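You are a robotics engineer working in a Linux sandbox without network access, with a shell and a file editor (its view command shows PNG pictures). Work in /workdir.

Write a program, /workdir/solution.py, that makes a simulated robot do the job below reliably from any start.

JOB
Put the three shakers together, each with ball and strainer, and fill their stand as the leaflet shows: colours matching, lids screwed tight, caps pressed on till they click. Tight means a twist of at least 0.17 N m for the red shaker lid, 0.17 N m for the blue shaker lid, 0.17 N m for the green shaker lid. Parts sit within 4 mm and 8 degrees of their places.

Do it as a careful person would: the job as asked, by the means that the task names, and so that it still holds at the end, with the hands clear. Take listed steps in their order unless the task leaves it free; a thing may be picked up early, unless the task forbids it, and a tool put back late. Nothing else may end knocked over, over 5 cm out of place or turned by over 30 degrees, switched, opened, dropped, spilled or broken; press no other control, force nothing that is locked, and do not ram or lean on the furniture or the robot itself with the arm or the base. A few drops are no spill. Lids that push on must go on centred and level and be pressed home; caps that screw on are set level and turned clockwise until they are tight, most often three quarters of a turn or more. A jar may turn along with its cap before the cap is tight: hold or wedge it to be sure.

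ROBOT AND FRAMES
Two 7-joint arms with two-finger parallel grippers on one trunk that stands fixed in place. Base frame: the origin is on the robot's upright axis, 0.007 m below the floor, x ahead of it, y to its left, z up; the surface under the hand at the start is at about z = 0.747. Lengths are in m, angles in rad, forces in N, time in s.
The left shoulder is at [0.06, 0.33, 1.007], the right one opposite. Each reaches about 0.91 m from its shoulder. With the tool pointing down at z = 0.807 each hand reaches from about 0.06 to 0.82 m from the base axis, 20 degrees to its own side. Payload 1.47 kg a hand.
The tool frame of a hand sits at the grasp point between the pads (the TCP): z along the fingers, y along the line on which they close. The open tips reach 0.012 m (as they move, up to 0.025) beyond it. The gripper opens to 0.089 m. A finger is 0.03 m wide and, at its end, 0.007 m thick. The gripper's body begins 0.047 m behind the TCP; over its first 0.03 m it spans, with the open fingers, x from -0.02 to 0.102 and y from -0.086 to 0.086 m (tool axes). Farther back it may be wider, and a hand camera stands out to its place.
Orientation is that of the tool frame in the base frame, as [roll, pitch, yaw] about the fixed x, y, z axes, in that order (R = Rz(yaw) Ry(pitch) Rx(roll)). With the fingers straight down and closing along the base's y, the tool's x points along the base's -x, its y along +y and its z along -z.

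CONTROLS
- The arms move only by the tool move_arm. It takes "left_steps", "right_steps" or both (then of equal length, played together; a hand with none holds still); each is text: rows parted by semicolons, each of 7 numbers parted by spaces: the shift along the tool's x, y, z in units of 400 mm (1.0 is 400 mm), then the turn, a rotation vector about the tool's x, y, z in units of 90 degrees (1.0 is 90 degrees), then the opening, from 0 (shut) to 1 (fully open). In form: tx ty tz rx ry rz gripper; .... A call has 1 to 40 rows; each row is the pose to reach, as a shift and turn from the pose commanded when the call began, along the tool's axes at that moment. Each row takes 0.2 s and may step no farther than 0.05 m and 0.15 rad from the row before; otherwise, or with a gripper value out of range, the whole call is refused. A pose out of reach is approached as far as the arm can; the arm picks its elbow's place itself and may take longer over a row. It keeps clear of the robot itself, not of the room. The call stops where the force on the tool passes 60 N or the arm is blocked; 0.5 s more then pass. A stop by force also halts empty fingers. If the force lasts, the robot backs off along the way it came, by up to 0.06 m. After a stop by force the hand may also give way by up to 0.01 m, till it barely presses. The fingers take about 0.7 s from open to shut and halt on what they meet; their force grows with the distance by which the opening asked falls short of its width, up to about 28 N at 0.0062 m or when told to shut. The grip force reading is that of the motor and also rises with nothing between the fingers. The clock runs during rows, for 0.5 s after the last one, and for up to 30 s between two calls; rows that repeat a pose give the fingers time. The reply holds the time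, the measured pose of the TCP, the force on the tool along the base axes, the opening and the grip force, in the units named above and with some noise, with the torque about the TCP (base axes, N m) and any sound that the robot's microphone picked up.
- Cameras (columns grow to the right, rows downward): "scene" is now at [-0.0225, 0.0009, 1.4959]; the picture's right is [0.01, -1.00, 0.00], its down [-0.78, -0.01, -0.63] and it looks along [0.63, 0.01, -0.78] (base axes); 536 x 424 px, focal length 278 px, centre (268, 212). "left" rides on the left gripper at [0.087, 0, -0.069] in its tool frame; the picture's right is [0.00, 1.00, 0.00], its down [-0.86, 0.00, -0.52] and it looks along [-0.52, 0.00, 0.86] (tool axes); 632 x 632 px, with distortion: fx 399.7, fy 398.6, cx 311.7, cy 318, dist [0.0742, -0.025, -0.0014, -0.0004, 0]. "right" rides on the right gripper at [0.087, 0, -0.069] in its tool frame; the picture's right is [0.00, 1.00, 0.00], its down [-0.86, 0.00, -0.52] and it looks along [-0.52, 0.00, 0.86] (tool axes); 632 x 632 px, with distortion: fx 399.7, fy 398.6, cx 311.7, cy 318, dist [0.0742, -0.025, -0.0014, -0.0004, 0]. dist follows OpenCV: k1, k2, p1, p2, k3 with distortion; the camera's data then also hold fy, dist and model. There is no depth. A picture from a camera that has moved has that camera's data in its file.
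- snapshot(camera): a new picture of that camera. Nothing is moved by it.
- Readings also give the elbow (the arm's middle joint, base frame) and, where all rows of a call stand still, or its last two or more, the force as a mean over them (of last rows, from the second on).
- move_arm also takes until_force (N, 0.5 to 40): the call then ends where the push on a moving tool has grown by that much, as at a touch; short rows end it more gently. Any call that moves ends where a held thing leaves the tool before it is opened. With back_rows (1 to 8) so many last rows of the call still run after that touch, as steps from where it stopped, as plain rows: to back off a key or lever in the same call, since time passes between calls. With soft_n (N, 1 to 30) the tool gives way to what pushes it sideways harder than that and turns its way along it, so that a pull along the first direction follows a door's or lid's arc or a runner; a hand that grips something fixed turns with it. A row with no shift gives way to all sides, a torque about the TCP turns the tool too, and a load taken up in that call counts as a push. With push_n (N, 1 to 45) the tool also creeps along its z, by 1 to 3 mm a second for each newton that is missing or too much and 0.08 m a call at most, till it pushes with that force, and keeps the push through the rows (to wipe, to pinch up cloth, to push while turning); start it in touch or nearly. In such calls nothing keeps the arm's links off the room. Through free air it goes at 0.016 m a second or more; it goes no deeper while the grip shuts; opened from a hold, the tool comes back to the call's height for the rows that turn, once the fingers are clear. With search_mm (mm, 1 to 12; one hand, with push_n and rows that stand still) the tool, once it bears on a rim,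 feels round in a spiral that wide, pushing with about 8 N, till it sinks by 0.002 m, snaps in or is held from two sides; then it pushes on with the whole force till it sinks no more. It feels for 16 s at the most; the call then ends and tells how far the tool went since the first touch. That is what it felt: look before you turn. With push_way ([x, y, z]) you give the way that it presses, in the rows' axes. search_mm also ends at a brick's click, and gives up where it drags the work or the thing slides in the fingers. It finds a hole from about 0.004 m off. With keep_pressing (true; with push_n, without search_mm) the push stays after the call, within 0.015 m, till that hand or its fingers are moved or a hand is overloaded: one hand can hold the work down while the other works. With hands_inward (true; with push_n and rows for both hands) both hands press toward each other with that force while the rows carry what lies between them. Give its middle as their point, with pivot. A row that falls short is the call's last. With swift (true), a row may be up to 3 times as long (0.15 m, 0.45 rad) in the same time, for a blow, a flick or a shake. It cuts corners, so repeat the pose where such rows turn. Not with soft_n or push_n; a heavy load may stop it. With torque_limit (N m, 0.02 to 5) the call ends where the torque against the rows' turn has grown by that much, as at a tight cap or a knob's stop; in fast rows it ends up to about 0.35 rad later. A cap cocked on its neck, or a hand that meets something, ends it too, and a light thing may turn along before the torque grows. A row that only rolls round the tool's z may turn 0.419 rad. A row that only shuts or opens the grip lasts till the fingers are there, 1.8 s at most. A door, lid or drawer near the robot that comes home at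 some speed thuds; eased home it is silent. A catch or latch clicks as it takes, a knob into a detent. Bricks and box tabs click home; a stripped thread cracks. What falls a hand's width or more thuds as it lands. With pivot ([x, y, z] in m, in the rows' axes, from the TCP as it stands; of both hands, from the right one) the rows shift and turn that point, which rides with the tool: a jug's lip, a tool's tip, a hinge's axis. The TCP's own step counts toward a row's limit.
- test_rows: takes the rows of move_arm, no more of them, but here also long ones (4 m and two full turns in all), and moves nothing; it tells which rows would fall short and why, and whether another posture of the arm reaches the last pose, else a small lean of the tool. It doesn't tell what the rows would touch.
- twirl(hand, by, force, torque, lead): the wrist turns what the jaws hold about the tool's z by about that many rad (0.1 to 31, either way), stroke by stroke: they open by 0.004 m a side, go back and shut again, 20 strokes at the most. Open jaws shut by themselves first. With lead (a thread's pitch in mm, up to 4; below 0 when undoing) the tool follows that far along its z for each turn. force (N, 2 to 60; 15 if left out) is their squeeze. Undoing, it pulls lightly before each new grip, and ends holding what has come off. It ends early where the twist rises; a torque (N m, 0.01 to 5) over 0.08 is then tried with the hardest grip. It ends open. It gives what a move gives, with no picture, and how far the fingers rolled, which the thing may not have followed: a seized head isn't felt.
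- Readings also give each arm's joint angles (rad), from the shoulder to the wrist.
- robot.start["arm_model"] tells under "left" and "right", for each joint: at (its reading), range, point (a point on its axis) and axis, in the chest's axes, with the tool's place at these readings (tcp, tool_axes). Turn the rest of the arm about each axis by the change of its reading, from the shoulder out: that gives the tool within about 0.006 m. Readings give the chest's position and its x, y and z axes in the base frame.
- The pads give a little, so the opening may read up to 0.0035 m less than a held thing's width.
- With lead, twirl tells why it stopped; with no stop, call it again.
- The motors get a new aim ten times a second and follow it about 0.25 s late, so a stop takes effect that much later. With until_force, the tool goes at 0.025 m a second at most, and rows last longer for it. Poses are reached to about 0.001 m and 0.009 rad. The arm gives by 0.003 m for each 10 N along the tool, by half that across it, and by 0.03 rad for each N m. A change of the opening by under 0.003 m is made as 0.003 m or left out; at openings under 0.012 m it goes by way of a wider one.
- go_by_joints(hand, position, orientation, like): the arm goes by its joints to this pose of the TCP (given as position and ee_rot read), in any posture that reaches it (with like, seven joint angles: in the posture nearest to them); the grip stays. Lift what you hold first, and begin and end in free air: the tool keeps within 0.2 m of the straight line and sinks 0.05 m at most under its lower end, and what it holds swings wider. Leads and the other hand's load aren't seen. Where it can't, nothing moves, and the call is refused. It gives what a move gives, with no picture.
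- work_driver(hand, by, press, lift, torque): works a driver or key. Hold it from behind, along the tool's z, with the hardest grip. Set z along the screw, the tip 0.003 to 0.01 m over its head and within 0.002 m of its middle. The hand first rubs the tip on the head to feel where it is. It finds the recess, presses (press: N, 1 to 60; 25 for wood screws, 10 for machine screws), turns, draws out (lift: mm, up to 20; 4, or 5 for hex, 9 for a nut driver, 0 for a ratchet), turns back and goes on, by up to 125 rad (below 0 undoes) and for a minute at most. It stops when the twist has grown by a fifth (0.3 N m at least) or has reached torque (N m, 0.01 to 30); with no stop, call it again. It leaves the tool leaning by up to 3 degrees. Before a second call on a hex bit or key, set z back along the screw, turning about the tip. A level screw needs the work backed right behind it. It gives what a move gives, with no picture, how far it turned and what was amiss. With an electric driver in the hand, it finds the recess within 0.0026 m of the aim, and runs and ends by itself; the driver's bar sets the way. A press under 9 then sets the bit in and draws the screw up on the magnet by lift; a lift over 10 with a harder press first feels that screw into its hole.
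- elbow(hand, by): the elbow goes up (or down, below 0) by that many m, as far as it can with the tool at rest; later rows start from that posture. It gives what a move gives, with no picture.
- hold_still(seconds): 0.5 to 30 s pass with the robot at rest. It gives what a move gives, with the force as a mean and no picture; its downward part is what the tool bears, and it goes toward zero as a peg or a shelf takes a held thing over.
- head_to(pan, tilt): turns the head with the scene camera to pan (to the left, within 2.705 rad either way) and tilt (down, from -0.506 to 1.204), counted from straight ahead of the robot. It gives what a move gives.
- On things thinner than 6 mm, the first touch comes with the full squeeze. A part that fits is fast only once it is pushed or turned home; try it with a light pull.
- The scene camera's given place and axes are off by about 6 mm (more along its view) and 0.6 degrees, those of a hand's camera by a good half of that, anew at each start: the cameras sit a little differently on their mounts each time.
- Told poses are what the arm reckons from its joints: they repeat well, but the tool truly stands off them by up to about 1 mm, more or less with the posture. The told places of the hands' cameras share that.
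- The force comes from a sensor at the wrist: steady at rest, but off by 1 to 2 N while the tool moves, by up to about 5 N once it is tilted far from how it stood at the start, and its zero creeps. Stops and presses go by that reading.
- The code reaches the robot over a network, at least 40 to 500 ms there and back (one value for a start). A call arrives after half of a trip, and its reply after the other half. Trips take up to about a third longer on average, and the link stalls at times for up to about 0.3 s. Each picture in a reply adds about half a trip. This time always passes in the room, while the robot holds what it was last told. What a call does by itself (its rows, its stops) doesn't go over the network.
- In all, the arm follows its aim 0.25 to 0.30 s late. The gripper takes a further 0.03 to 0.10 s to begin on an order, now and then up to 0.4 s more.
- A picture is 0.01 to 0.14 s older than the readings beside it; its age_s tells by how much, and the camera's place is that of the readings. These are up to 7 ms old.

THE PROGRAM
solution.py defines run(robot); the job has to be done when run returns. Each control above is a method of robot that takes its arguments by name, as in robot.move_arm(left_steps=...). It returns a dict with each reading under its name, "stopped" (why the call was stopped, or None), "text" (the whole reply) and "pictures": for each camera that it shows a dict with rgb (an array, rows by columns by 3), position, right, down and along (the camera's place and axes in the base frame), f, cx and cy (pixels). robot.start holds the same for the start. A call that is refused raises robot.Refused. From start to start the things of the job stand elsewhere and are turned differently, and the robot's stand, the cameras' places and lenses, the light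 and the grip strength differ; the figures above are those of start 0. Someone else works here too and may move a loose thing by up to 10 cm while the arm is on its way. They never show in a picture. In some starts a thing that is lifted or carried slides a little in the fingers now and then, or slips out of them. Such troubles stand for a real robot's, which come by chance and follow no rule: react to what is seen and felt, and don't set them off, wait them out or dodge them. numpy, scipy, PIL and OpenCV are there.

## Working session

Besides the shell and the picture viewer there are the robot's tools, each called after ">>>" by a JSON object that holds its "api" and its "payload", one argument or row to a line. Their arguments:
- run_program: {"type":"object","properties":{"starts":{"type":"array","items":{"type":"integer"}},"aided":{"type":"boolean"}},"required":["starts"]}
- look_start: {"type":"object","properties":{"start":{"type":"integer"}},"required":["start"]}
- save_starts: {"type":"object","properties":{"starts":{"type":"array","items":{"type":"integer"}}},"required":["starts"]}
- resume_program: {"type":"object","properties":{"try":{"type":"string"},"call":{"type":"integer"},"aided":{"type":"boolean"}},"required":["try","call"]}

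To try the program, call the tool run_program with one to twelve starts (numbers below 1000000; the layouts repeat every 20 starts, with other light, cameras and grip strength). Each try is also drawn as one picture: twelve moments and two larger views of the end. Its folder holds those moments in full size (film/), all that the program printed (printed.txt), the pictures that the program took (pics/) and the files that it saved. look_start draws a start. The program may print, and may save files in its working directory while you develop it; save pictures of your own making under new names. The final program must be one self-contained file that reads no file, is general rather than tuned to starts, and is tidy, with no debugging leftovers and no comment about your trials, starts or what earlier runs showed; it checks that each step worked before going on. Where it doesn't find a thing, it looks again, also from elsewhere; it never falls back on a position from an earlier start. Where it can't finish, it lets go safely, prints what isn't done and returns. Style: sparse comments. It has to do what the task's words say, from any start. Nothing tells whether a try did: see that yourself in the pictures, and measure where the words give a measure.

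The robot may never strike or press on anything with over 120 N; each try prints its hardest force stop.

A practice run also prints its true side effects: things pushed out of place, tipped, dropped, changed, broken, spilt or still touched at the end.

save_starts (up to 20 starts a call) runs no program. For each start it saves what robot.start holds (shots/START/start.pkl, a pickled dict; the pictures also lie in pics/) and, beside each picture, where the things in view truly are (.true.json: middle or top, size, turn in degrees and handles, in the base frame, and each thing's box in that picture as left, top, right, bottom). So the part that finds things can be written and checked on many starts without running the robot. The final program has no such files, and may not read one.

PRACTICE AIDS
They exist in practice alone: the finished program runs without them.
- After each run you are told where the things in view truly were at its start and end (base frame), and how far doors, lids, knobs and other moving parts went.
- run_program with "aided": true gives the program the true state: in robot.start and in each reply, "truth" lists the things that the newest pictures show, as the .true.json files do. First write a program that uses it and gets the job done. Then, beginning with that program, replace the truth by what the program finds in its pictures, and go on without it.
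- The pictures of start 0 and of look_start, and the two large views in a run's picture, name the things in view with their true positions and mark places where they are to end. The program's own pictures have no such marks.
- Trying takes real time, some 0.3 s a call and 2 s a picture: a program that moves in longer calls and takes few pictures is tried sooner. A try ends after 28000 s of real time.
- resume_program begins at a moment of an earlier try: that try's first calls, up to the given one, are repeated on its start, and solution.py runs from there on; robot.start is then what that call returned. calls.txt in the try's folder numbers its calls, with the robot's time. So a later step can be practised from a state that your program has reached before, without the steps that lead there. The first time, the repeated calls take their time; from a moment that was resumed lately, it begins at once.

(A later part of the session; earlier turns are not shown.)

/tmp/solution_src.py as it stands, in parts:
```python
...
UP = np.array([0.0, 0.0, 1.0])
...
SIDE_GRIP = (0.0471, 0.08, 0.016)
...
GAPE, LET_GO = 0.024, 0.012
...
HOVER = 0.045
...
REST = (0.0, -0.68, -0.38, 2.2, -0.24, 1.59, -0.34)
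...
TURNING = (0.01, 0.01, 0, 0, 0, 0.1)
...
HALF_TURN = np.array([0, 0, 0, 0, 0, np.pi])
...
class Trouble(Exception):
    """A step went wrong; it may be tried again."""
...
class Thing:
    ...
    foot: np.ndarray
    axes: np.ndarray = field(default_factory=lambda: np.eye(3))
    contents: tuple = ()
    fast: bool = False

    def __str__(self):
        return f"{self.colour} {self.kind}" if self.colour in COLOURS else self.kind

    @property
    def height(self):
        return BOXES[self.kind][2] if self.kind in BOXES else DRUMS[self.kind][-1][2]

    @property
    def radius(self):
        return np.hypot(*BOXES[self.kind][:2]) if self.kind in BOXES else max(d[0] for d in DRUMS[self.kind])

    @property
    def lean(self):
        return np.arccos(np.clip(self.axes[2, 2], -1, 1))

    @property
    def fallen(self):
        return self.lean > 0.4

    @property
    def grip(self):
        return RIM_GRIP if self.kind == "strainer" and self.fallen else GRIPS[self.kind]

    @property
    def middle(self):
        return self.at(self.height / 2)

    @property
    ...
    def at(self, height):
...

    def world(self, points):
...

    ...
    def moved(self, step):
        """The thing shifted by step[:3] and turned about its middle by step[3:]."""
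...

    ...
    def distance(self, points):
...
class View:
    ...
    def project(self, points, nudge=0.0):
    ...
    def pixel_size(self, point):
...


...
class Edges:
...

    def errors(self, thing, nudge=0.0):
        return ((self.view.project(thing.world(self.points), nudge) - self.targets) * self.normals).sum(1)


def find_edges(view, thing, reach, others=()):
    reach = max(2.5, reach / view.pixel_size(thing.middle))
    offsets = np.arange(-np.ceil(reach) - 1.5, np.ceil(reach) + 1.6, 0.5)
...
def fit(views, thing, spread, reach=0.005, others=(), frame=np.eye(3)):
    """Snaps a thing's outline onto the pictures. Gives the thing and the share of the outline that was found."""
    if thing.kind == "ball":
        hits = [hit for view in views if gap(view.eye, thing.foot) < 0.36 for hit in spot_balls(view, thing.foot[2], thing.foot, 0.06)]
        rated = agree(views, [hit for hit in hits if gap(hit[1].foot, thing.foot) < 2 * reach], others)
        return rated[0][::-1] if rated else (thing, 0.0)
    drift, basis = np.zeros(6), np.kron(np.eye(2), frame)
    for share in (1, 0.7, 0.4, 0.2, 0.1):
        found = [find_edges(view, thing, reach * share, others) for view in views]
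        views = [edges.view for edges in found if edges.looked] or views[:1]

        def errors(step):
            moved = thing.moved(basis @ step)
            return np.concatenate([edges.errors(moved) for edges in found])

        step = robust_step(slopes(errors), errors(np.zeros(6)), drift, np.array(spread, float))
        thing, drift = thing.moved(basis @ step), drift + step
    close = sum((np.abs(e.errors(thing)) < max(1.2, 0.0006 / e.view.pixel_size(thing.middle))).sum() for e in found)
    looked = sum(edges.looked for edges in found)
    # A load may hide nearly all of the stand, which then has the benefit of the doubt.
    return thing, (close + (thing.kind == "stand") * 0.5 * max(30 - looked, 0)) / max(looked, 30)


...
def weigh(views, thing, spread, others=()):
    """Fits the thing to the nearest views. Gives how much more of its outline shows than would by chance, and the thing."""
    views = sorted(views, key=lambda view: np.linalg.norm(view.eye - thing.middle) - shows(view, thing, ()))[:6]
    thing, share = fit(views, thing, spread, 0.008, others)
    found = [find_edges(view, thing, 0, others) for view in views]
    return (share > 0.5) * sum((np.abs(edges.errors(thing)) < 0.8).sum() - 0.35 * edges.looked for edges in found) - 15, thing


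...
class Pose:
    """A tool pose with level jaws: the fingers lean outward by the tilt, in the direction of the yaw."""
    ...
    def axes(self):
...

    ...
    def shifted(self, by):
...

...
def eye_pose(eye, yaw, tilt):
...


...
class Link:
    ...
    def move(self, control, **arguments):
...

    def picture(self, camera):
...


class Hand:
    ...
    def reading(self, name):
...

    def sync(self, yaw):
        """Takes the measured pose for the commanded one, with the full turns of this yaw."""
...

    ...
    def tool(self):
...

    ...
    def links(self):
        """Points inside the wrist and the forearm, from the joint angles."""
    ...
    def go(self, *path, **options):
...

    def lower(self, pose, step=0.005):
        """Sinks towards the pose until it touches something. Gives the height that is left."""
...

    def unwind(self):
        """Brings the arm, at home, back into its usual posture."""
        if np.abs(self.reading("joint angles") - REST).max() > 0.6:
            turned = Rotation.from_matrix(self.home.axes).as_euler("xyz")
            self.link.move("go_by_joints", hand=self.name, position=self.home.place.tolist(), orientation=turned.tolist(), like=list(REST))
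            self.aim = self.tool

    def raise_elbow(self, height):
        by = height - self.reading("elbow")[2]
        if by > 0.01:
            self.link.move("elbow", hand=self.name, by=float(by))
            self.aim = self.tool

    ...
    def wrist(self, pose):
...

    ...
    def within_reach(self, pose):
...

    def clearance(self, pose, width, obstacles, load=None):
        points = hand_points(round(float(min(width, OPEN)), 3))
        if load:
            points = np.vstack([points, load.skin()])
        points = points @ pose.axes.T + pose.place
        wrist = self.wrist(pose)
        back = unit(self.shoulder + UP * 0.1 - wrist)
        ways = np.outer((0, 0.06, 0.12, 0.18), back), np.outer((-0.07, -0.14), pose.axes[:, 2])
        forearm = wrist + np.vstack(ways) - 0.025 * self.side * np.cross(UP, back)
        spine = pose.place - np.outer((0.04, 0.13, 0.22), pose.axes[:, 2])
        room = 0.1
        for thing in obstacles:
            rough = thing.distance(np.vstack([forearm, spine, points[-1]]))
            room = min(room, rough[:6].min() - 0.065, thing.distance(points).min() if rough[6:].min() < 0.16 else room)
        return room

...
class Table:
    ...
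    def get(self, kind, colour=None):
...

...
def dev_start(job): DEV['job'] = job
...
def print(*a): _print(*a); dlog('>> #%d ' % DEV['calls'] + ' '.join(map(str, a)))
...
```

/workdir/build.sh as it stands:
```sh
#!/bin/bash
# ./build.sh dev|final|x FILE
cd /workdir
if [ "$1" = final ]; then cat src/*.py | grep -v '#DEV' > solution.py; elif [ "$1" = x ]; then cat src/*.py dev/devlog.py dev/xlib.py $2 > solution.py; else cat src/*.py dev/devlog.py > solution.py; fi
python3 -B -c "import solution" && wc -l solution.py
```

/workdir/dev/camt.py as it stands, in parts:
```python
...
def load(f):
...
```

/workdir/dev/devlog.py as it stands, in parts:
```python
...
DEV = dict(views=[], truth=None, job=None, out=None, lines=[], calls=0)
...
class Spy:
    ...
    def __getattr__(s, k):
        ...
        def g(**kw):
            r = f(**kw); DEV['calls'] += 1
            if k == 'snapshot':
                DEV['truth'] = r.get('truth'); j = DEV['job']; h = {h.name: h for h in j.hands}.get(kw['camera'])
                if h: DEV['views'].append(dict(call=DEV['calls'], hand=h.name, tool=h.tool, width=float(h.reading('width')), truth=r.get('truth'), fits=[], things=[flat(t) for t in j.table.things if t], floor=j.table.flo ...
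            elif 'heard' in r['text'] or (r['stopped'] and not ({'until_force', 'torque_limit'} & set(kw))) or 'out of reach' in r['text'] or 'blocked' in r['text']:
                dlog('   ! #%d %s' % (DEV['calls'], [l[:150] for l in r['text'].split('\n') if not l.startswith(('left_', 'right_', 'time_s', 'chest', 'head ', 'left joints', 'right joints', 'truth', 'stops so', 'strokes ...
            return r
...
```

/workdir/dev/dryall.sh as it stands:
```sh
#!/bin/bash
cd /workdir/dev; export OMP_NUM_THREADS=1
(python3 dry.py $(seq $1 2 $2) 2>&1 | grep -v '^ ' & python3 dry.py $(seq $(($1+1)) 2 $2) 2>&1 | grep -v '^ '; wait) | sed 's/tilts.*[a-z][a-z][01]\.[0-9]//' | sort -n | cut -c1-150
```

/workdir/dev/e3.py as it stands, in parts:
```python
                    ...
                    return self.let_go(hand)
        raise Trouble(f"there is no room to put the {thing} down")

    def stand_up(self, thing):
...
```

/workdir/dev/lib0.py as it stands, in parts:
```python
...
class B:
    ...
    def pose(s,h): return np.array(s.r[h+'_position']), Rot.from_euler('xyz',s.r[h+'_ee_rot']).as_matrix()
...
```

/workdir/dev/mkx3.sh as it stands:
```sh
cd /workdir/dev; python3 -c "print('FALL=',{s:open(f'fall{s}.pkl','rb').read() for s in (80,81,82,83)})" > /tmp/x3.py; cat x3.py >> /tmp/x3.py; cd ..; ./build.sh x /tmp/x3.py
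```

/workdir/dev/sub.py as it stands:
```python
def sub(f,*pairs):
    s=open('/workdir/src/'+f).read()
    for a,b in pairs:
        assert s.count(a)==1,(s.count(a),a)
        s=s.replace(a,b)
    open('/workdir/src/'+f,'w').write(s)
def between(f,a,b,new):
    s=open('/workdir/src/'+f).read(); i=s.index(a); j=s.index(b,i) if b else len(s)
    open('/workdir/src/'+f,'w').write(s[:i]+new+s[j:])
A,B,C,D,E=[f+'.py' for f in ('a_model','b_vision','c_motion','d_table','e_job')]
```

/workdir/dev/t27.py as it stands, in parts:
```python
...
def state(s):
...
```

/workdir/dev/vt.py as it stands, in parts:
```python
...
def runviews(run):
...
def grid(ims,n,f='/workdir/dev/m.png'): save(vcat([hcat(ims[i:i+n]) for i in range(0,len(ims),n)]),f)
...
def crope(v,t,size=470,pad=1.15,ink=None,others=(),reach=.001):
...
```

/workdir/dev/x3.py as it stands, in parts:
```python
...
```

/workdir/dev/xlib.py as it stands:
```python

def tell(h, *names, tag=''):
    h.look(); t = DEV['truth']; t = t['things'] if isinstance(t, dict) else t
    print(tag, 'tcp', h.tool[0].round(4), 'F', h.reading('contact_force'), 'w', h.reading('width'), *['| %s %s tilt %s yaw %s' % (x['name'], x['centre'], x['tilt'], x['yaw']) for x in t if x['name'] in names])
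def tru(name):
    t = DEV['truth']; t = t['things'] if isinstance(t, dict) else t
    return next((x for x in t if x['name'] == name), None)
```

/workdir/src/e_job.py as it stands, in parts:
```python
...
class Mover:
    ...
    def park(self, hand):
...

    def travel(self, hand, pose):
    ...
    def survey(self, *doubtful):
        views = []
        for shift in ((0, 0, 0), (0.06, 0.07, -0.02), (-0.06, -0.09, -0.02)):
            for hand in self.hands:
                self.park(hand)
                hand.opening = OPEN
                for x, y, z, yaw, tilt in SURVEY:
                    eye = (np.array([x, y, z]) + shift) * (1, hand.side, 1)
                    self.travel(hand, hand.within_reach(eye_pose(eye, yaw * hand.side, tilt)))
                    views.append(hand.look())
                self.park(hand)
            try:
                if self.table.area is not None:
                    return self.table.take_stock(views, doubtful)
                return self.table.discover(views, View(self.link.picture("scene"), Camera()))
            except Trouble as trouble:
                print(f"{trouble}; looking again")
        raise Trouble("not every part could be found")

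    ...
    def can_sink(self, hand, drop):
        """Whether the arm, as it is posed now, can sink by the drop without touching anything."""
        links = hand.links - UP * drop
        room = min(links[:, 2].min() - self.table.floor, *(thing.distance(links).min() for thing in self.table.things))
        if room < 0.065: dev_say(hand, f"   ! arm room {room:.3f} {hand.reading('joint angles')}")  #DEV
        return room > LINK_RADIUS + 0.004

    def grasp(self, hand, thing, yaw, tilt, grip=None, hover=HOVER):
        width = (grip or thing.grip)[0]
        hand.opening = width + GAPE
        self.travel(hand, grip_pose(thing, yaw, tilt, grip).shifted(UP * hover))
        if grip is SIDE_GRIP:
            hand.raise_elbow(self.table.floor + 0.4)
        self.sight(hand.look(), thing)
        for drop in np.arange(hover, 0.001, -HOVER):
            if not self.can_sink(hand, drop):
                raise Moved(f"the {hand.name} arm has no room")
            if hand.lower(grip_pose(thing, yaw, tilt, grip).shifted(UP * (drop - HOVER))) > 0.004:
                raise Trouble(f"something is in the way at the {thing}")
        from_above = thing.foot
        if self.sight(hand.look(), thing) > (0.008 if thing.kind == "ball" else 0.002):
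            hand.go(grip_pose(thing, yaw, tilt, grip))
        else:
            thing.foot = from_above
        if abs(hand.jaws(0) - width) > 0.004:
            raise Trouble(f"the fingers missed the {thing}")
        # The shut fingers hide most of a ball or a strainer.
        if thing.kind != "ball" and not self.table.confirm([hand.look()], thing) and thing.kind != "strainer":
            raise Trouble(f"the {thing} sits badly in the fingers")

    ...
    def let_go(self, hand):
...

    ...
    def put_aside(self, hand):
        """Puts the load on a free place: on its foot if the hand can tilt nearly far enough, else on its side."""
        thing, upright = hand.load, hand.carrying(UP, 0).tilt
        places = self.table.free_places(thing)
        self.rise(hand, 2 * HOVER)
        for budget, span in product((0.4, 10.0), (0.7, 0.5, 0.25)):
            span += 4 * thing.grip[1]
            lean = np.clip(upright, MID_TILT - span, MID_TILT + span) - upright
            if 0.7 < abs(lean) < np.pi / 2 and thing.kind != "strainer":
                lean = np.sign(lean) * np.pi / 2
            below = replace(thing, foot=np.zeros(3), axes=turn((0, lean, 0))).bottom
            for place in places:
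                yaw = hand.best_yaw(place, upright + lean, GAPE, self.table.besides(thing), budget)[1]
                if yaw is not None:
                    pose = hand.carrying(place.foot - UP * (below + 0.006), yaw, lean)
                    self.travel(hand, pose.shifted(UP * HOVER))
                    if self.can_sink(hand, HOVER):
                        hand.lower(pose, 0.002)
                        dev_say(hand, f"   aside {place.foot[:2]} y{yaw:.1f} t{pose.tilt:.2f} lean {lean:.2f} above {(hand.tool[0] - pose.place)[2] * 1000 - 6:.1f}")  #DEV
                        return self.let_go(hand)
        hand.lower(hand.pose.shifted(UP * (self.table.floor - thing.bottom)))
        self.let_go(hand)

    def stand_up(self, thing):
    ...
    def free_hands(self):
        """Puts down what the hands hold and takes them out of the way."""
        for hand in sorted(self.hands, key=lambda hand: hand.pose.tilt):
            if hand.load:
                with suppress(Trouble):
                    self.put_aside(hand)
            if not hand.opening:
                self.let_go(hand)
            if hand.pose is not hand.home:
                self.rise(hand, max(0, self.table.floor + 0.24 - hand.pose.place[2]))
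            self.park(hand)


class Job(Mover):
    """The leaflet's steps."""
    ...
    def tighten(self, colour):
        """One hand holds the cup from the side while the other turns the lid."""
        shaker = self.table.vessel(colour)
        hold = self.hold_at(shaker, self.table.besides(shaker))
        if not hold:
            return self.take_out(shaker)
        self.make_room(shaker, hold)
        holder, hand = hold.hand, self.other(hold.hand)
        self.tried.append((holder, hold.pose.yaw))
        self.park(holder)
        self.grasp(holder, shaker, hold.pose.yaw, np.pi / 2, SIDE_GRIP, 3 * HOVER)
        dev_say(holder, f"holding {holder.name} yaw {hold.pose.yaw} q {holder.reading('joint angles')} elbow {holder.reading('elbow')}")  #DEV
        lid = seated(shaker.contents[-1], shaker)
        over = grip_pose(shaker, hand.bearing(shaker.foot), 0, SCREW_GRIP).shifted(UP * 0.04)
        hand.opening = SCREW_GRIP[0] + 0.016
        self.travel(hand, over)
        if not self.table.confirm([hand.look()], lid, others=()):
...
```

>>> {"api": "resume_program", "payload": {
  "try": "026_start80",
  "call": 254
}}

```text
start 80: the program ran to its end; ended at 1762 s after 471 calls; force stops 0; side effects: none; picture: runs/031_start80/film.png
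truly, at the start (base frame, m): shaker stand middle [0.689, 0.073, 0.763], turned -86.0 degrees; red shaker cup middle [0.552, 0.211, 0.825], turned -177.0 degrees; whisk ball middle [0.418, 0.065, 0.764], turned -177.0 degrees; strainer middle [0.722, 0.318, 0.758], turned -22.0 degrees; blue shaker cup middle [0.818, 0.325, 0.825], turned -105.0 degrees; whisk ball middle [0.575, 0.378, 0.764], turned -67.0 degrees; strainer middle [0.532, 0.041, 0.758], turned 55.0 degrees; green shaker cup middle [0.473, 0.303, 0.825], turned 118.0 degrees; whisk ball middle [0.582, 0.312, 0.764], turned -44.0 degrees; strainer middle [0.435, -0.085, 0.758], turned 115.0 degrees; whey tub middle [0.444, -0.249, 0.789], turned 81.0 degrees; red shaker lid middle [0.713, -0.326, 0.768], turned -92.0 degrees; red spout cap middle [0.614, -0.29, 0.756], turned 102.0 degrees; blue shaker lid middle [0.618, -0.373, 0.768], turned -117.0 degrees; blue spout cap middle [0.593, -0.075, 0.756], turned 61.0 degrees; green shaker lid middle [0.686, -0.223, 0.768], turned -121.0 degrees
truly, at the end (base frame, m): shaker stand middle [0.689, 0.073, 0.763], turned -86.0 degrees; red shaker cup middle [0.538, 0.168, 0.773], turned 7.0 degrees; whisk ball middle [0.418, 0.065, 0.764], turned -177.0 degrees; strainer middle [0.726, 0.301, 0.758], turned -50.0 degrees; blue shaker cup middle [0.818, 0.325, 0.825], turned -105.0 degrees; whisk ball middle [0.575, 0.378, 0.764], turned -67.0 degrees; strainer middle [0.533, 0.043, 0.758], turned 51.0 degrees; green shaker cup middle [0.473, 0.303, 0.825], turned 118.0 degrees; whisk ball middle [0.582, 0.312, 0.764], turned -44.0 degrees; strainer middle [0.418, -0.038, 0.758], turned -170.0 degrees; whey tub middle [0.591, -0.156, 0.789], turned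 -76.0 degrees; red shaker lid middle [0.721, -0.336, 0.768], turned -86.0 degrees; red spout cap middle [0.877, -0.656, 0.76], turned -76.0 degrees; blue shaker lid middle [0.54, -0.047, 0.768], turned -116.0 degrees; blue spout cap middle [0.484, -0.139, 0.756], turned 90.0 degrees; green shaker lid middle [0.667, -0.279, 0.768], turned -162.0 degrees
tub upright: the right arm fell short
```

```bash
cd /workdir; for r in 030_start83 031_start80; do grep -v 'stock\|found ball\|found .* cup\|seen .*q0.[7-9]\|seen .*q1.0' runs/$r/log.txt | cut -c1-190; echo; done; cat /tmp/dry.txt | grep -vc ' ok'
```

```text
stand up green lid [ 0.571 -0.277  0.755] lean 3.13 right t-0.25 y0.1 |#2 603s
   #5 seen green lid d(0.5 -0.0 -0.0) lean179.6 q0.66
   aside [ 0.46 -0.14] y0.4 t1.12 lean -1.78 above -2.0 |#12 628s
   #60 found green lid 237.50 [ 0.503 -0.113  0.757] l2.49 y-2.3 | 23.00 [ 0.506 -0.111  0.771] l0.23 y-2.4
stand up green lid [ 0.503 -0.113  0.757] lean 2.49 right t1.0 y0.8 |#60 743s
   #67 seen green lid d(0.4 0.0 -0.0) lean142.7 q0.66
   aside [ 0.46 -0.14] y0.4 t0.08 lean 1.57 above 0.2 |#71 791s
   #119 found green lid 183.00 [ 0.446 -0.158  0.764] l1.59 y-2.7 | -15.00 [ 0.453 -0.154  0.763] l0.06 y-3.1
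stand up green lid [ 0.446 -0.158  0.764] lean 1.59 right t1.0 y0.4 |#119 905s
   aside [ 0.46 -0.14] y0.2 t-0.42 lean 0.17 above -0.8 |#130 953s
   #178 found green lid 222.00 [ 0.454 -0.141  0.756] l0.00 y0.5 | -15.00 [ 0.45  -0.149  0.754] l1.60 y-2.1
stand up red cap [ 0.486 -0.029  0.745] lean 3.13 right t-0.25 y-0.2 |#178 1065s
   ! arm room 0.048 [ 1.206  1.133 -0.88   2.126 -0.414 -1.239  0.831] |#188 1105s
   aside [0.56 0.04] y0.8 t1.11 lean -1.78 above 2.9 |#190 1112s
>> #194 red cap upright: go_by_joints was refused (it found no way there; nothing moved)
   ! #221 ['right hand out of reach, approached as far as the arm can: row 9 (row 9: the arm is stretched; short by 0.018 m and 0.0 rad)', 'hardest press of base, trunk or arm so far: 55 N']
   ! #222 ['right hand out of reach, approached as far as the arm can: row 3 (row 3: the arm is stretched; short by 0.017 m and 0.0 rad)', 'hardest press of base, trunk or arm so far: 55 N']
>> #222 STOP the right arm fell short
cpu 65

stand up blue lid [ 0.598 -0.421  0.77 ] lean 2.47 right t-0.25 y1.2 |#2 627s
   #5 seen blue lid d(-0.5 -0.3 -0.0) lean141.7 q0.54
   #7 seen blue lid d(0.4 0.3 -0.0) lean141.7 q0.54
   #9 seen blue lid d(-0.1 0.4 -0.0) lean141.7 q0.52
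   aside [ 0.52 -0.06] y0.5 t0.65 lean -1.57 above -0.7 |#13 651s
   #61 found blue lid 140.40 [ 0.543 -0.059  0.777] l1.59 y0.5 | -15.00 [ 0.536 -0.063  0.779] l0.02 y1.3
stand up blue lid [ 0.543 -0.059  0.777] lean 1.59 right t-0.25 y0.5 |#61 759s
   ! arm room 0.060 [ 0.637  0.686 -0.115  2.546 -0.021 -1.203  0.08 ] |#70 796s
   aside [ 0.52 -0.06] y0.5 t1.12 lean -0.23 above 6.6 |#72 802s
   #120 found blue lid 218.00 [ 0.54  -0.048  0.767] l0.00 y-2.5 | -15.00 [0.892 0.339 0.768] l0.00 y0.0
stand up blue cap [ 0.584 -0.14   0.757] lean 3.14 right t-0.25 y0.3 |#120 908s
   aside [ 0.48 -0.14] y0.0 t1.11 lean -1.78 above 1.4 |#131 951s
   #180 found blue cap 87.60 [ 0.482 -0.135  0.761] l1.59 y-0.0 | 86.40 [ 0.482 -0.135  0.761] l1.56 y3.1
stand up blue cap [ 0.482 -0.135  0.761] lean 1.59 right t-0.25 y-0.0 |#180 1059s
   twin -2 6 |#188 1083s
   aside [ 0.48 -0.14] y0.0 t1.11 lean -0.24 above 0.0 |#192 1096s
   #240 found blue cap 183.00 [ 0.484 -0.14   0.755] l0.03 y0.7 | 107.00 [ 0.484 -0.14   0.756] l3.11 y-2.4
stand up green cap [ 0.542 -0.374  0.761] lean 1.63 right t-0.25 y0.0 |#240 1202s
   twin -9 -0 |#248 1225s
   aside [0.44 0.16] y0.7 t1.11 lean -0.28 above 0.3 |#253 1240s
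   #302 found green cap 121.00 [0.444 0.161 0.755] l0.01 y1.7 | 14.00 [0.444 0.161 0.756] l3.11 y1.7
stand up tub [ 0.469 -0.27   0.774] lean 1.54 right t-0.25 y-1.5 |#302 1350s
   #307 seen tub d(0.1 0.1 0.0) lean88.2 q0.59
   #309 seen tub d(-0.1 -0.1 0.0) lean88.2 q0.63
   ! #312 ['right hand out of reach, approached as far as the arm can: row 1 (row 1: joint 5, 7 at its end (1 is at the shoulder); short by 0.003 m and 0.052 rad)']
   ! #313 ['right hand out of reach, approached as far as the arm can: row 5 (row 5: joint 5, 7 at its end (1 is at the shoulder); short by 0.006 m and 0.035 rad)']
>> #313 tub upright: the right arm fell short
   ! #315 ['right hand out of reach, approached as far as the arm can: row 7 (row 7: joint 5 at its end (1 is at the shoulder); short by 0.008 m and 0.0 rad)']
   ! #316 ['right hand out of reach, approached as far as the arm can: row 5 (row 5: joint 5 at its end (1 is at the shoulder); short by 0.007 m and 0.017 rad)']
   #366 found tub 140.60 [ 0.612 -0.197  0.775] l1.53 y-0.8 | -15.00 [ 0.614 -0.199  0.775] l1.54 y2.3
stand up tub [ 0.612 -0.197  0.775] lean 1.53 right t0.0 y-0.8 |#366 1506s
   #371 seen tub d(-0.1 -0.1 -0.0) lean87.9 q0.48
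   #373 seen tub d(1.9 -0.6 0.0) lean87.9 q0.53
   ! arm room 0.063 [ 1.244  1.206 -1.028  2.452  0.056 -1.372  0.969] |#376 1538s
   aside [ 0.58 -0.16] y0.3 t1.35 lean -0.18 above 2.5 |#378 1544s
   #427 found tub 265.60 [ 0.591 -0.157  0.789] l0.01 y2.0 | -15.00 [0.514 0.677 0.772] l1.60 y1.5
cpu 105

1
```

```bash
cd /workdir; grep -c 'so far: 55' runs/026_start83/log.txt; grep -v ' ok' /tmp/dry.txt; tail -35 runs/030_start83/calls.txt | head -10; cat > dev/x4.py <<'E'
def _run(robot):
    j = Job(robot); dev_start(j); h = j.hands[1]
    def st(t): print(t, h.tool[0], h.reading('joint angles'), h.reading('elbow'))
    st('start'); print(robot.start['arm_model']['right']['range'])
    turned = Rotation.from_matrix(h.home.axes).as_euler("xyz").tolist()
    for name, kw in (('far', dict(position=[.45, -.45, 1.15], like=list(REST))), ('nolike', dict(position=h.home.place.tolist())), ('home', dict(position=h.home.place.tolist(), like=list(REST)))):
        try: j.link.move('go_by_joints', hand='right', orientation=turned, **kw); st(name)
        except Trouble as e: print(name, e)
    h.raise_elbow(1.35); st('elbow')
    try: j.link.move('go_by_joints', hand='right', orientation=turned, position=h.home.place.tolist(), like=list(REST)); st(name)
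    except Trouble as e: print(name, e)
E
./build.sh x dev/x4.py
```

```text
0
41 FAIL green shaker's cap: AssertionError(np.float64(-0.012852822323253243)) 6s 24 moves;  r2.0 r1.57 r1.57
424 1105.2 s move_arm
425 1110.2 s move_arm
426 1111.6 s move_arm
427 1113.4 s move_arm
428 1115.2 s move_arm
429 1120.4 s move_arm
430 1123.6 s move_arm
431 1127.3 s move_arm
432 1127.5 s snapshot
433 1131.1 s move_arm
1698 solution.py
```

```bash
cd /workdir; python3 - <<'E'
s=open('dev/devlog.py').read()
s=s.replace("""            if k == 'snapshot':
""","""            hp = [l for l in r['text'].split('\\n') if l.startswith('hardest press')]
            if hp and hp != DEV.get('hp'): DEV['hp'] = hp; print('PRESS', hp[0][-6:])
            if k == 'snapshot':
""").replace("'stops so',","'stops so', 'hardest press',")
open('dev/devlog.py','w').write(s)
E
cat > dev/x4.py <<'E'
def _run(robot):
    j = Job(robot); dev_start(j); h = j.hands[1]
    def st(t): print(t, h.tool[0], h.reading('joint angles'), h.reading('elbow'), h.links[:,2].round(3)[:3])
    st('start'); print(robot.start['arm_model']['right']['range']); h.opening = 0
    h.lower(h.pose.shifted(-UP * .045), .002); st('low'); j.link.picture('scene'); j.let_go(h)
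    h.go(h.pose.shifted(UP * (1.1 - h.pose.place[2]))); st('up'); h.go(h.home); st('home'); j.link.picture('scene')
    turned = Rotation.from_matrix(h.home.axes).as_euler("xyz").tolist()
    for name, kw in (('home', dict(position=h.home.place.tolist(), like=list(REST))), ('far', dict(position=[.45, -.45, 1.15], like=list(REST))), ('nolike', dict(position=h.home.place.tolist())), ('home', dict(position=h.home.place.tolist(), like=list(REST)))):
        try: j.link.move('go_by_joints', hand='right', orientation=turned, **kw); st(name)
        except Trouble as e: print(name, e)
E
./build.sh x dev/x4.py
```

```text
1699 solution.py
```

>>> {"api": "resume_program", "payload": {
  "try": "030_start83",
  "call": 424
}}

```text
start 83: the program ran to its end; ended at 1133 s after 12 calls; force stops 0; side effects: none; picture: runs/032_start83/film.png
truly, at the start (base frame, m): shaker stand middle [0.686, -0.045, 0.75], turned -87.0 degrees; red shaker cup middle [0.84, 0.342, 0.812], turned -95.0 degrees; whisk ball middle [0.522, 0.288, 0.751], turned 88.0 degrees; strainer middle [0.585, -0.078, 0.745], turned -53.0 degrees; blue shaker cup middle [0.663, 0.353, 0.812], turned 108.0 degrees; whisk ball middle [0.461, 0.099, 0.751], turned 93.0 degrees; strainer middle [0.553, 0.221, 0.745], turned -178.0 degrees; green shaker cup middle [0.641, 0.226, 0.812], turned -70.0 degrees; whisk ball middle [0.404, 0.157, 0.751], turned 144.0 degrees; strainer middle [0.565, 0.133, 0.745], turned 158.0 degrees; whey tub middle [0.555, 0.041, 0.776], turned -130.0 degrees; red shaker lid middle [0.692, -0.409, 0.755], turned 31.0 degrees; red spout cap middle [0.523, -0.113, 0.743], turned 29.0 degrees; blue shaker lid middle [0.583, -0.326, 0.755], turned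 36.0 degrees; blue spout cap middle [0.524, -0.402, 0.743], turned 1.0 degrees; green shaker lid middle [0.571, -0.227, 0.755], turned 177.0 degrees
truly, at the end (base frame, m): 
start [0.5525 0.0309 0.7957] [ 1.206  1.133 -0.88   2.126 -0.414 -1.239  0.831] [ 0.197  -0.0829  1.101 ] [0.844 0.897 0.94 ]
[[-3.05433, 3.05433], [-2.02458, 2.05949], [-3.05433, 3.05433], [-0.05236, 3.15905], [-3.05433, 3.05433], [-1.65806, 3.10669], [-3.05433, 3.05433]]
PRESS : 55 N
low [0.5529 0.0312 0.7591] [ 1.161  1.216 -0.806  2.07  -0.342 -1.257  0.789] [ 0.209  -0.081   1.0749] [0.806 0.857 0.901]
up [0.5535 0.0303 1.1003] [ 1.489  0.307 -1.297  1.95  -1.45  -0.693  1.429] [ 0.1188 -0.2318  1.2819] [1.179 1.25  1.276]
home [ 0.3    -0.5001  1.0989] [ 1.408  0.202 -2.211  1.784 -2.974 -1.482  2.311] [ 0.1061 -0.309   1.2999] [1.346 1.346 1.351]
home [ 0.3    -0.4998  1.1   ] [-0.03  -0.686 -0.382  2.199 -0.237  1.588 -0.34 ] [-0.088  -0.345   1.2648] [1.347 1.347 1.346]
far [ 0.4505 -0.449   1.1508] [ 0.086 -0.211 -0.325  1.724 -0.066  1.618 -0.23 ] [ 0.0489 -0.348   1.3041] [1.397 1.397 1.394]
nolike [ 0.3002 -0.5005  1.0994] [-0.295 -0.635 -0.218  2.206 -0.126  1.557 -0.469] [-0.0699 -0.3021  1.2728] [1.346 1.346 1.347]
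home [ 0.2998 -0.5001  1.1   ] [-0.031 -0.684 -0.382  2.199 -0.236  1.59  -0.339] [-0.088  -0.3451  1.2649] [1.347 1.347 1.345]
```

```bash
cd /workdir/dev; ls ../runs/032_start83/pics ../runs/032_start83/film | head -30; python3 - <<'E'
from vt import *
fs=sorted(glob.glob('../runs/032_start83/pics/*scene.png'))[-2:-1]+sorted(glob.glob('../runs/032_start83/film/*'))[1:2]
ims=[cv2.imread(f)[...,::-1] for f in fs]; grid([cv2.resize(i,None,fx=600/i.shape[0],fy=600/i.shape[0]) for i in ims],2)
E
```

```text
../runs/032_start83/film:
00_597s.png
01_631s.png
02_699s.png
03_736s.png
04_776s.png
05_817s.png
06_930s.png
07_983s.png
08_1037s.png
09_1094s.png
10_1123s.png
11_1133s.png

../runs/032_start83/pics:
483_scene.json
483_scene.png
488_scene.json
488_scene.png
```

View /workdir/dev/m.png

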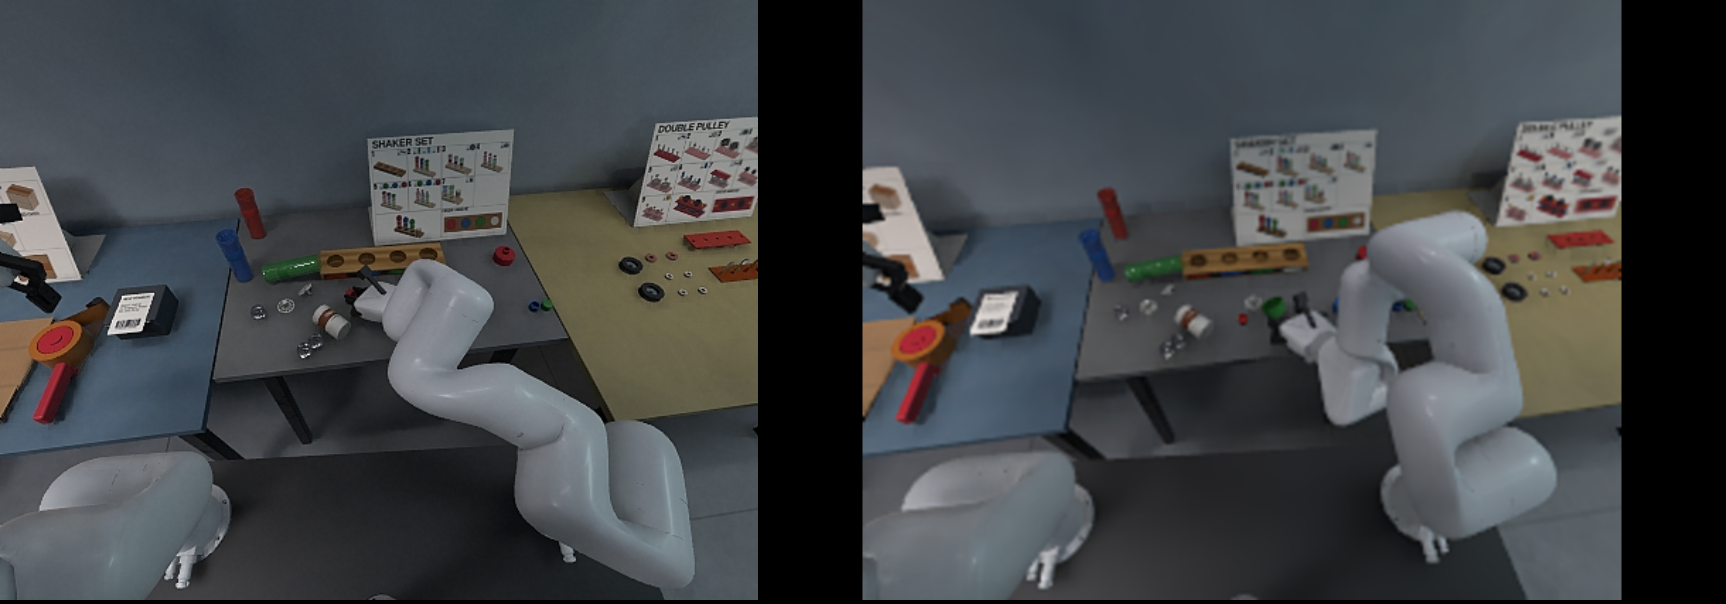

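```bash
cd /workdir/dev; python3 - <<'E'
from t27 import *
j,T=state(83); h=j.hands[1]; R=runviews('030_start83'); v=R[sorted(R.meta)[-1]]
j.link.reply=dict(j.link.reply); j.link.reply['right_joint angles']=[1.161,1.216,-0.806,2.07,-0.342,-1.257,0.789]
L=h.links; print(L.round(3)); p=Pose(np.array([.5529,.0312,.7591]),.8,1.11); print('flange',p.place-.247*p.axes[:,2],'model wrist',h.wrist(p))
for t in v.things:
    d=t.distance(L)
    if d.min()<.09: print(t,t.foot.round(3),d.round(3),h.clearance(p,.05,[t]))
E
```

```text
[[ 0.411 -0.181  0.806]
 [ 0.47  -0.2    0.857]
 [ 0.441 -0.171  0.901]
 [ 0.398 -0.142  0.922]
 [ 0.356 -0.116  0.932]
 [ 0.322 -0.083  0.984]
 [ 0.284 -0.046  1.043]]
flange [ 0.3987623  -0.12750612  0.86893139] model wrist [ 0.33938329 -0.08916892  0.84099589]
green lid [ 0.454 -0.141  0.735] [0.054 0.095 0.127 0.153 0.181 0.247 0.325] 0.011444882062498498
```

```bash
cd /workdir/dev && cat > e9.py <<'E'
from sub import *
sub(B,('''    def errors(self, thing, nudge=0.0):
        return ((self.view.project(thing.world(self.points), nudge) - self.targets) * self.normals).sum(1)
''','''    def errors(self, thing, nudge=0.0):
        return ((self.view.project(thing.world(self.points), nudge) - self.targets) * self.normals).sum(1)

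    def close(self, thing, pixels):
        return (np.abs(self.errors(thing)) < max(pixels, 0.0006 / self.view.pixel_size(thing.middle))).sum()
'''),('''    close = sum((np.abs(e.errors(thing)) < max(1.2, 0.0006 / e.view.pixel_size(thing.middle))).sum() for e in found)
    looked = sum(edges.looked for edges in found)
''','''    close, looked = sum(edges.close(thing, 1.2) for edges in found), sum(edges.looked for edges in found)
'''),('(np.abs(edges.errors(thing)) < 0.8).sum()','edges.close(thing, 0.8)'))
between(C,'    def unwind(','    def raise_elbow','''    @property
    def twisted(self):
        forearm, wrist = self.reading("joint angles")[4:6]
        return abs(forearm) > 1.8 or wrist < 0

    def unwind(self):
        """Brings the arm, at home, back into its usual posture, if need be by way of a place nearby."""
        turned = Rotation.from_matrix(self.home.axes).as_euler("xyz").tolist()
        for shift in ((0, 0, 0), (0.12, 0, 0.06), (0.1, -0.15, 0.12), (0, 0.08, 0.15)):
            if np.abs(self.reading("joint angles") - REST).max() > 0.6:
                with suppress(Trouble):
                    place = self.home.place + np.multiply(shift, (1, self.side, 1))
                    self.link.move("go_by_joints", hand=self.name, position=place.tolist(), orientation=turned, like=list(REST))
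                    self.sync(0.0)
                    self.go(self.home)

''')
sub(C,('''        forearm = wrist + np.vstack(ways) - 0.025 * self.side * np.cross(UP, back)
''','''        hanging = pose.place - pose.axes @ (0.076 * (pose.tilt < 1.5), 0, 0.247)
        forearm = np.vstack([wrist + np.vstack(ways) - 0.025 * self.side * np.cross(UP, back), hanging])
'''),('rough[:6]','rough[:7]'),('rough[6:]','rough[7:]'))
sub(E,('''*(thing.distance(links).min() for''','''*(thing.distance(links).min() - 0.016 for'''),
('''                    self.travel(hand, hand.within_reach(eye_pose(eye, yaw * hand.side, tilt)))
''','''                    with suppress(Trouble):
                        self.travel(hand, hand.within_reach(eye_pose(eye, yaw * hand.side, tilt)))
'''),
('''        hand.opening = width + GAPE
''','''        if hand.twisted or grip is SIDE_GRIP:
            self.park(hand)
        hand.opening = width + GAPE
'''),('''        self.park(holder)
''',''),
('''                    self.travel(hand, pose.shifted(UP * HOVER))
                    if self.can''','''                    self.travel(hand, hand.within_reach(Pose(place.at(0.22), yaw, min(hand.pose.tilt, pose.tilt))))
                    self.travel(hand, pose.shifted(UP * HOVER))
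                    if self.can'''),
('''        hand.lower(hand.pose.shifted(UP * (self.table.floor - thing.bottom)))
        self.let_go(hand)
''','''        raise Trouble(f"there is no room to put the {thing} down")
'''),
('''                with suppress(Trouble):
                    self.put_aside(hand)
''','''                with suppress(Trouble):
                    self.put_aside(hand)
            if hand.load:
                hand.lower(hand.pose.shifted(UP * (self.table.floor - hand.load.bottom)))
'''))
E
python3 e9.py; python3 - <<'E'
from vt import *
R=runviews('031_start80'); ims=[]
for k in [k for k in R.meta if 182<k<188 or 242<k<248]:
    v=R[k]; t=v.fits[0][1]; print(k,[round(float(weigh([v],x,TURNING)[0])) for x in (t,t.moved(HALF_TURN))]); ims.append(crope(v,fit([v],t,TURNING)[0].moved(HALF_TURN),220,1.5))
grid(ims,6)
E
sed -i 's/>-0.012/>-0.016/' dry.py; ./dryall.sh 0 39 | awk '/FAIL|LOOP/{print;next}{printf "%s:%s ",$1,$4}'
```

```text
183 [24, 20]
185 [24, 18]
187 [6, -1]
243 [23, 15]
245 [22, 18]
247 [5, -1]
0:23 1:24 2:22 3:22 4:24 5:22 6:22 7:23 8:23 9:23 10:24 11:23 12:23 13:24 14:22 15:28 16:23 17:24 18:27 19:23 20:23 21:25 22:22 23:22 24:24 25:22 26:22 27:22 28:22 29:23 30:23 31:23 32:23 33:23 34:22 35:26 36:23 37:24 38:31 39:23 
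```

```bash
cd /workdir && ./build.sh dev && cat dev/sl.sh
```

```text
1698 solution.py
#!/bin/bash
# short log of runs: sl.sh 018
for d in /workdir/runs/$1*; do echo "== $(basename $d) $(wc -l < $d/calls.txt) calls"; grep -E '^>>|^   ! |twirl|Trouble|Moved|Error|^pull|set above ([3-9]\.|[0-9][0-9]|-[3-9])' $d/log.txt | grep -v "heard: snap'\]$" | cut -c1-${2:-150}; done
```

>>> {"api": "run_program", "payload": {
  "starts": [84,85,86,87,88,89,90,91,92,93],
  "aided": true
}}

```text
start 84: the simulator could not run this start; take another

start 85: the simulator could not run this start; take another

start 86: the simulator could not run this start; take another

start 87: the program ran to its end; ended at 1083 s after 433 calls; force stops 0; side effects: none; picture: runs/033_start87/film.png
truly, at the start (base frame, m): shaker stand middle [0.734, 0.118, 0.758], turned -87.0 degrees; red shaker cup middle [0.637, 0.041, 0.82], turned -172.0 degrees; whisk ball middle [0.572, 0.361, 0.759], turned 85.0 degrees; strainer middle [0.628, 0.149, 0.753], turned 110.0 degrees; blue shaker cup middle [0.655, 0.349, 0.82], turned -176.0 degrees; whisk ball middle [0.5, 0.242, 0.759], turned 100.0 degrees; strainer middle [0.529, 0.108, 0.753], turned -7.0 degrees; green shaker cup middle [0.647, 0.46, 0.82], turned 152.0 degrees; whisk ball middle [0.496, 0.346, 0.759], turned 90.0 degrees; strainer middle [0.484, -0.027, 0.753], turned -73.0 degrees; whey tub middle [0.616, -0.038, 0.784], turned 15.0 degrees; red shaker lid middle [0.645, -0.252, 0.763], turned -153.0 degrees; red spout cap middle [0.477, 0.043, 0.751], turned -80.0 degrees; blue shaker lid middle [0.588, -0.131, 0.763], turned 15.0 degrees; blue spout cap middle [0.444, -0.208,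 0.751], turned 94.0 degrees; green shaker lid middle [0.73, -0.138, 0.763], turned -109.0 degrees
truly, at the end (base frame, m): shaker stand middle [0.734, 0.118, 0.758], turned -87.0 degrees; red shaker cup middle [0.728, 0.253, 0.828], turned 168.0 degrees; blue shaker cup middle [0.733, 0.163, 0.828], turned 155.0 degrees; green shaker cup middle [0.503, -0.014, 0.82], turned 86.0 degrees; strainer middle [0.503, -0.014, 0.895], turned -51.0 degrees; whey tub middle [0.616, -0.038, 0.784], turned 15.0 degrees; red shaker lid middle [0.728, 0.253, 0.913], turned 39.0 degrees; red spout cap middle [0.477, 0.043, 0.751], turned -80.0 degrees; blue shaker lid middle [0.733, 0.163, 0.913], turned -58.0 degrees; blue spout cap middle [0.444, -0.208, 0.751], turned 94.0 degrees; green shaker lid middle [0.503, -0.014, 0.905], turned 80.0 degrees; green spout cap middle [0.535, -0.283, 0.751], turned -161.0 degrees
green shaker in the stand: the left arm fell short
Stopped because the left arm fell short (out of reach). Not done: green shaker in the stand, red shaker's cap, red cap clicked, blue shaker's cap, blue cap clicked, green shaker's cap, green cap clicked, tub in the stand.

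start 88: the simulator could not run this start; take another

start 89: the program ran to its end; ended at 1546 s after 608 calls; force stops 0; side effects: none; picture: runs/033_start89/film.png
truly, at the start (base frame, m): shaker stand middle [0.673, -0.048, 0.761], turned -74.0 degrees; red shaker cup middle [0.622, 0.34, 0.822], turned -148.0 degrees; strainer middle [0.476, 0.153, 0.755], turned 27.0 degrees; blue shaker cup middle [0.642, 0.213, 0.822], turned 170.0 degrees; whisk ball middle [0.469, 0.317, 0.762], turned 132.0 degrees; strainer middle [0.824, 0.105, 0.755], turned -97.0 degrees; green shaker cup middle [0.803, 0.198, 0.822], turned -37.0 degrees; strainer middle [0.48, -0.112, 0.755], turned -143.0 degrees; whey tub middle [0.529, 0.057, 0.787], turned -16.0 degrees; red shaker lid middle [0.683, -0.289, 0.766], turned 31.0 degrees; red spout cap middle [0.545, -0.265, 0.754], turned -5.0 degrees; blue shaker lid middle [0.536, -0.339, 0.766], turned 17.0 degrees; blue spout cap middle [0.66, -0.366, 0.754], turned -6.0 degrees; green shaker lid middle [0.468, -0.209, 0.766], turned -41.0 degrees; green spout cap middle [0.464, -0.378, 0.754], turned 75.0 degrees; leaflet middle [0.899, -0.167, 0.877], turned -85.0 degrees
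truly, at the end (base frame, m): shaker stand middle [0.673, -0.048, 0.761], turned -74.0 degrees; red shaker cup middle [0.636, 0.081, 0.83], turned 161.0 degrees; blue shaker cup middle [0.661, -0.005, 0.83], turned 139.0 degrees; green shaker cup middle [0.686, -0.091, 0.83], turned -79.0 degrees; whey tub middle [0.711, -0.178, 0.795], turned -31.0 degrees; red shaker lid middle [0.636, 0.081, 0.916], turned -175.0 degrees; red spout cap middle [0.636, 0.081, 0.932], turned 24.0 degrees; blue shaker lid middle [0.661, -0.005, 0.916], turned -177.0 degrees; blue spout cap middle [0.661, -0.005, 0.932], turned 27.0 degrees; green shaker lid middle [0.686, -0.091, 0.916], turned -152.0 degrees; green spout cap middle [0.686, -0.091, 0.932], turned 103.0 degrees; address label middle [0.547, 0.623, 0.82], turned -88.0 degrees; label feeder middle [0.573, 0.624, 0.782], turned -88.0 degrees
blue shaker's strainer: the left arm has no room
blue shaker's strainer: the left arm has no room
blue shaker's strainer: the left arm has no room
blue shaker's strainer: the left arm has no room
blue shaker's strainer: the left arm has no room
blue shaker's strainer: the left arm has no room
blue shaker's strainer: the left arm has no room
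All three shakers and the tub are in the stand.

start 90: the program ran to its end; ended at 898 s after 388 calls; force stops 0; side effects: none; picture: runs/033_start90/film.png
truly, at the start (base frame, m): shaker stand middle [0.724, 0.069, 0.751], turned -86.0 degrees; red shaker cup middle [0.6, 0.273, 0.813], turned -174.0 degrees; whisk ball middle [0.606, 0.394, 0.752], turned 3.0 degrees; strainer middle [0.463, -0.024, 0.746], turned 12.0 degrees; blue shaker cup middle [0.498, 0.397, 0.813], turned -135.0 degrees; whisk ball middle [0.477, 0.253, 0.752], turned 34.0 degrees; strainer middle [0.577, 0.2, 0.746], turned -74.0 degrees; green shaker cup middle [0.688, 0.337, 0.813], turned 47.0 degrees; whisk ball middle [0.542, 0.032, 0.752], turned -125.0 degrees; strainer middle [0.596, -0.04, 0.746], turned -25.0 degrees; whey tub middle [0.472, -0.298, 0.777], turned 48.0 degrees; red shaker lid middle [0.566, -0.198, 0.756], turned 85.0 degrees; red spout cap middle [0.599, 0.119, 0.744], turned -10.0 degrees; blue shaker lid middle [0.629, -0.312, 0.756], turned -85.0 degrees; blue spout cap middle [0.725, -0.314, 0.744], turned 124.0 degrees; green shaker lid middle [0.708, -0.195, 0.756], turned 14.0 degrees
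truly, at the end (base frame, m): shaker stand middle [0.724, 0.069, 0.751], turned -86.0 degrees; red shaker cup middle [0.714, 0.204, 0.821], turned 166.0 degrees; blue shaker cup middle [0.548, 0.062, 0.813], turned 177.0 degrees; green shaker cup middle [0.728, 0.025, 0.821], turned 21.0 degrees; strainer middle [0.729, 0.025, 0.896], turned -15.0 degrees; whey tub middle [0.472, -0.298, 0.777], turned 48.0 degrees; red shaker lid middle [0.714, 0.204, 0.906], turned -128.0 degrees; red spout cap middle [0.599, 0.119, 0.744], turned -10.0 degrees; blue shaker lid middle [0.548, 0.062, 0.898], turned 117.0 degrees; blue spout cap middle [0.725, -0.314, 0.744], turned 124.0 degrees; green shaker lid middle [0.708, -0.195, 0.756], turned 14.0 degrees; green spout cap middle [0.543, 0.129, 0.744], turned 126.0 degrees; leaflet middle [0.894, -0.138, 0.868], turned -92.0 degrees; cable sheave middle [0.501, -0.649, 0.744], turned -92.0 degrees
red shaker's lid: the red lid is not where it was
blue shaker in the stand: the left arm fell short
Stopped because the left arm fell short (out of reach). Not done: blue shaker in the stand, green shaker's lid, green lid tight, red shaker's cap, red cap clicked, blue shaker's cap, blue cap clicked, green shaker's cap, green cap clicked, tub in the stand.

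start 91: the program ran to its end; ended at 1465 s after 628 calls; force stops 0; side effects: none; picture: runs/033_start91/film.png
truly, at the start (base frame, m): shaker stand middle [0.683, 0.132, 0.749], turned -82.0 degrees; red shaker cup middle [0.646, 0.412, 0.81], turned -174.0 degrees; whisk ball middle [0.505, 0.501, 0.75], turned 44.0 degrees; strainer middle [0.417, 0.207, 0.743], turned -50.0 degrees; blue shaker cup middle [0.438, 0.335, 0.81], turned 96.0 degrees; whisk ball middle [0.407, 0.413, 0.75], turned 128.0 degrees; strainer middle [0.51, -0.007, 0.743], turned -30.0 degrees; green shaker cup middle [0.59, 0.488, 0.81], turned 138.0 degrees; whisk ball middle [0.518, 0.16, 0.75], turned 56.0 degrees; strainer middle [0.49, 0.256, 0.743], turned 107.0 degrees; whey tub middle [0.512, 0.072, 0.775], turned 17.0 degrees; red shaker lid middle [0.73, -0.243, 0.754], turned -112.0 degrees; red spout cap middle [0.58, 0.154, 0.742], turned -44.0 degrees; blue shaker lid middle [0.515, -0.206, 0.754], turned 49.0 degrees; blue spout cap middle [0.569, -0.095, 0.742], turned -74.0 degrees; green shaker lid middle [0.66, -0.136, 0.754], turned 169.0 degrees
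truly, at the end (base frame, m): shaker stand middle [0.683, 0.132, 0.749], turned -82.0 degrees; red shaker cup middle [0.665, 0.265, 0.818], turned 169.0 degrees; blue shaker cup middle [0.678, 0.177, 0.818], turned 46.0 degrees; green shaker cup middle [0.69, 0.087, 0.818], turned 90.0 degrees; whey tub middle [0.702, -0.001, 0.783], turned 12.0 degrees; red shaker lid middle [0.665, 0.265, 0.904], turned 120.0 degrees; red spout cap middle [0.665, 0.265, 0.92], turned -111.0 degrees; blue shaker lid middle [0.678, 0.177, 0.904], turned -141.0 degrees; blue spout cap middle [0.678, 0.177, 0.92], turned -48.0 degrees; green shaker lid middle [0.69, 0.087, 0.904], turned -18.0 degrees; green spout cap middle [0.69, 0.087, 0.92], turned -31.0 degrees; address label middle [0.47, 0.729, 0.808], turned -84.0 degrees
tub in the stand: the tub is not where it was
All three shakers and the tub are in the stand.

start 92: the simulator could not run this start; take another

start 93: the simulator could not run this start; take another
```

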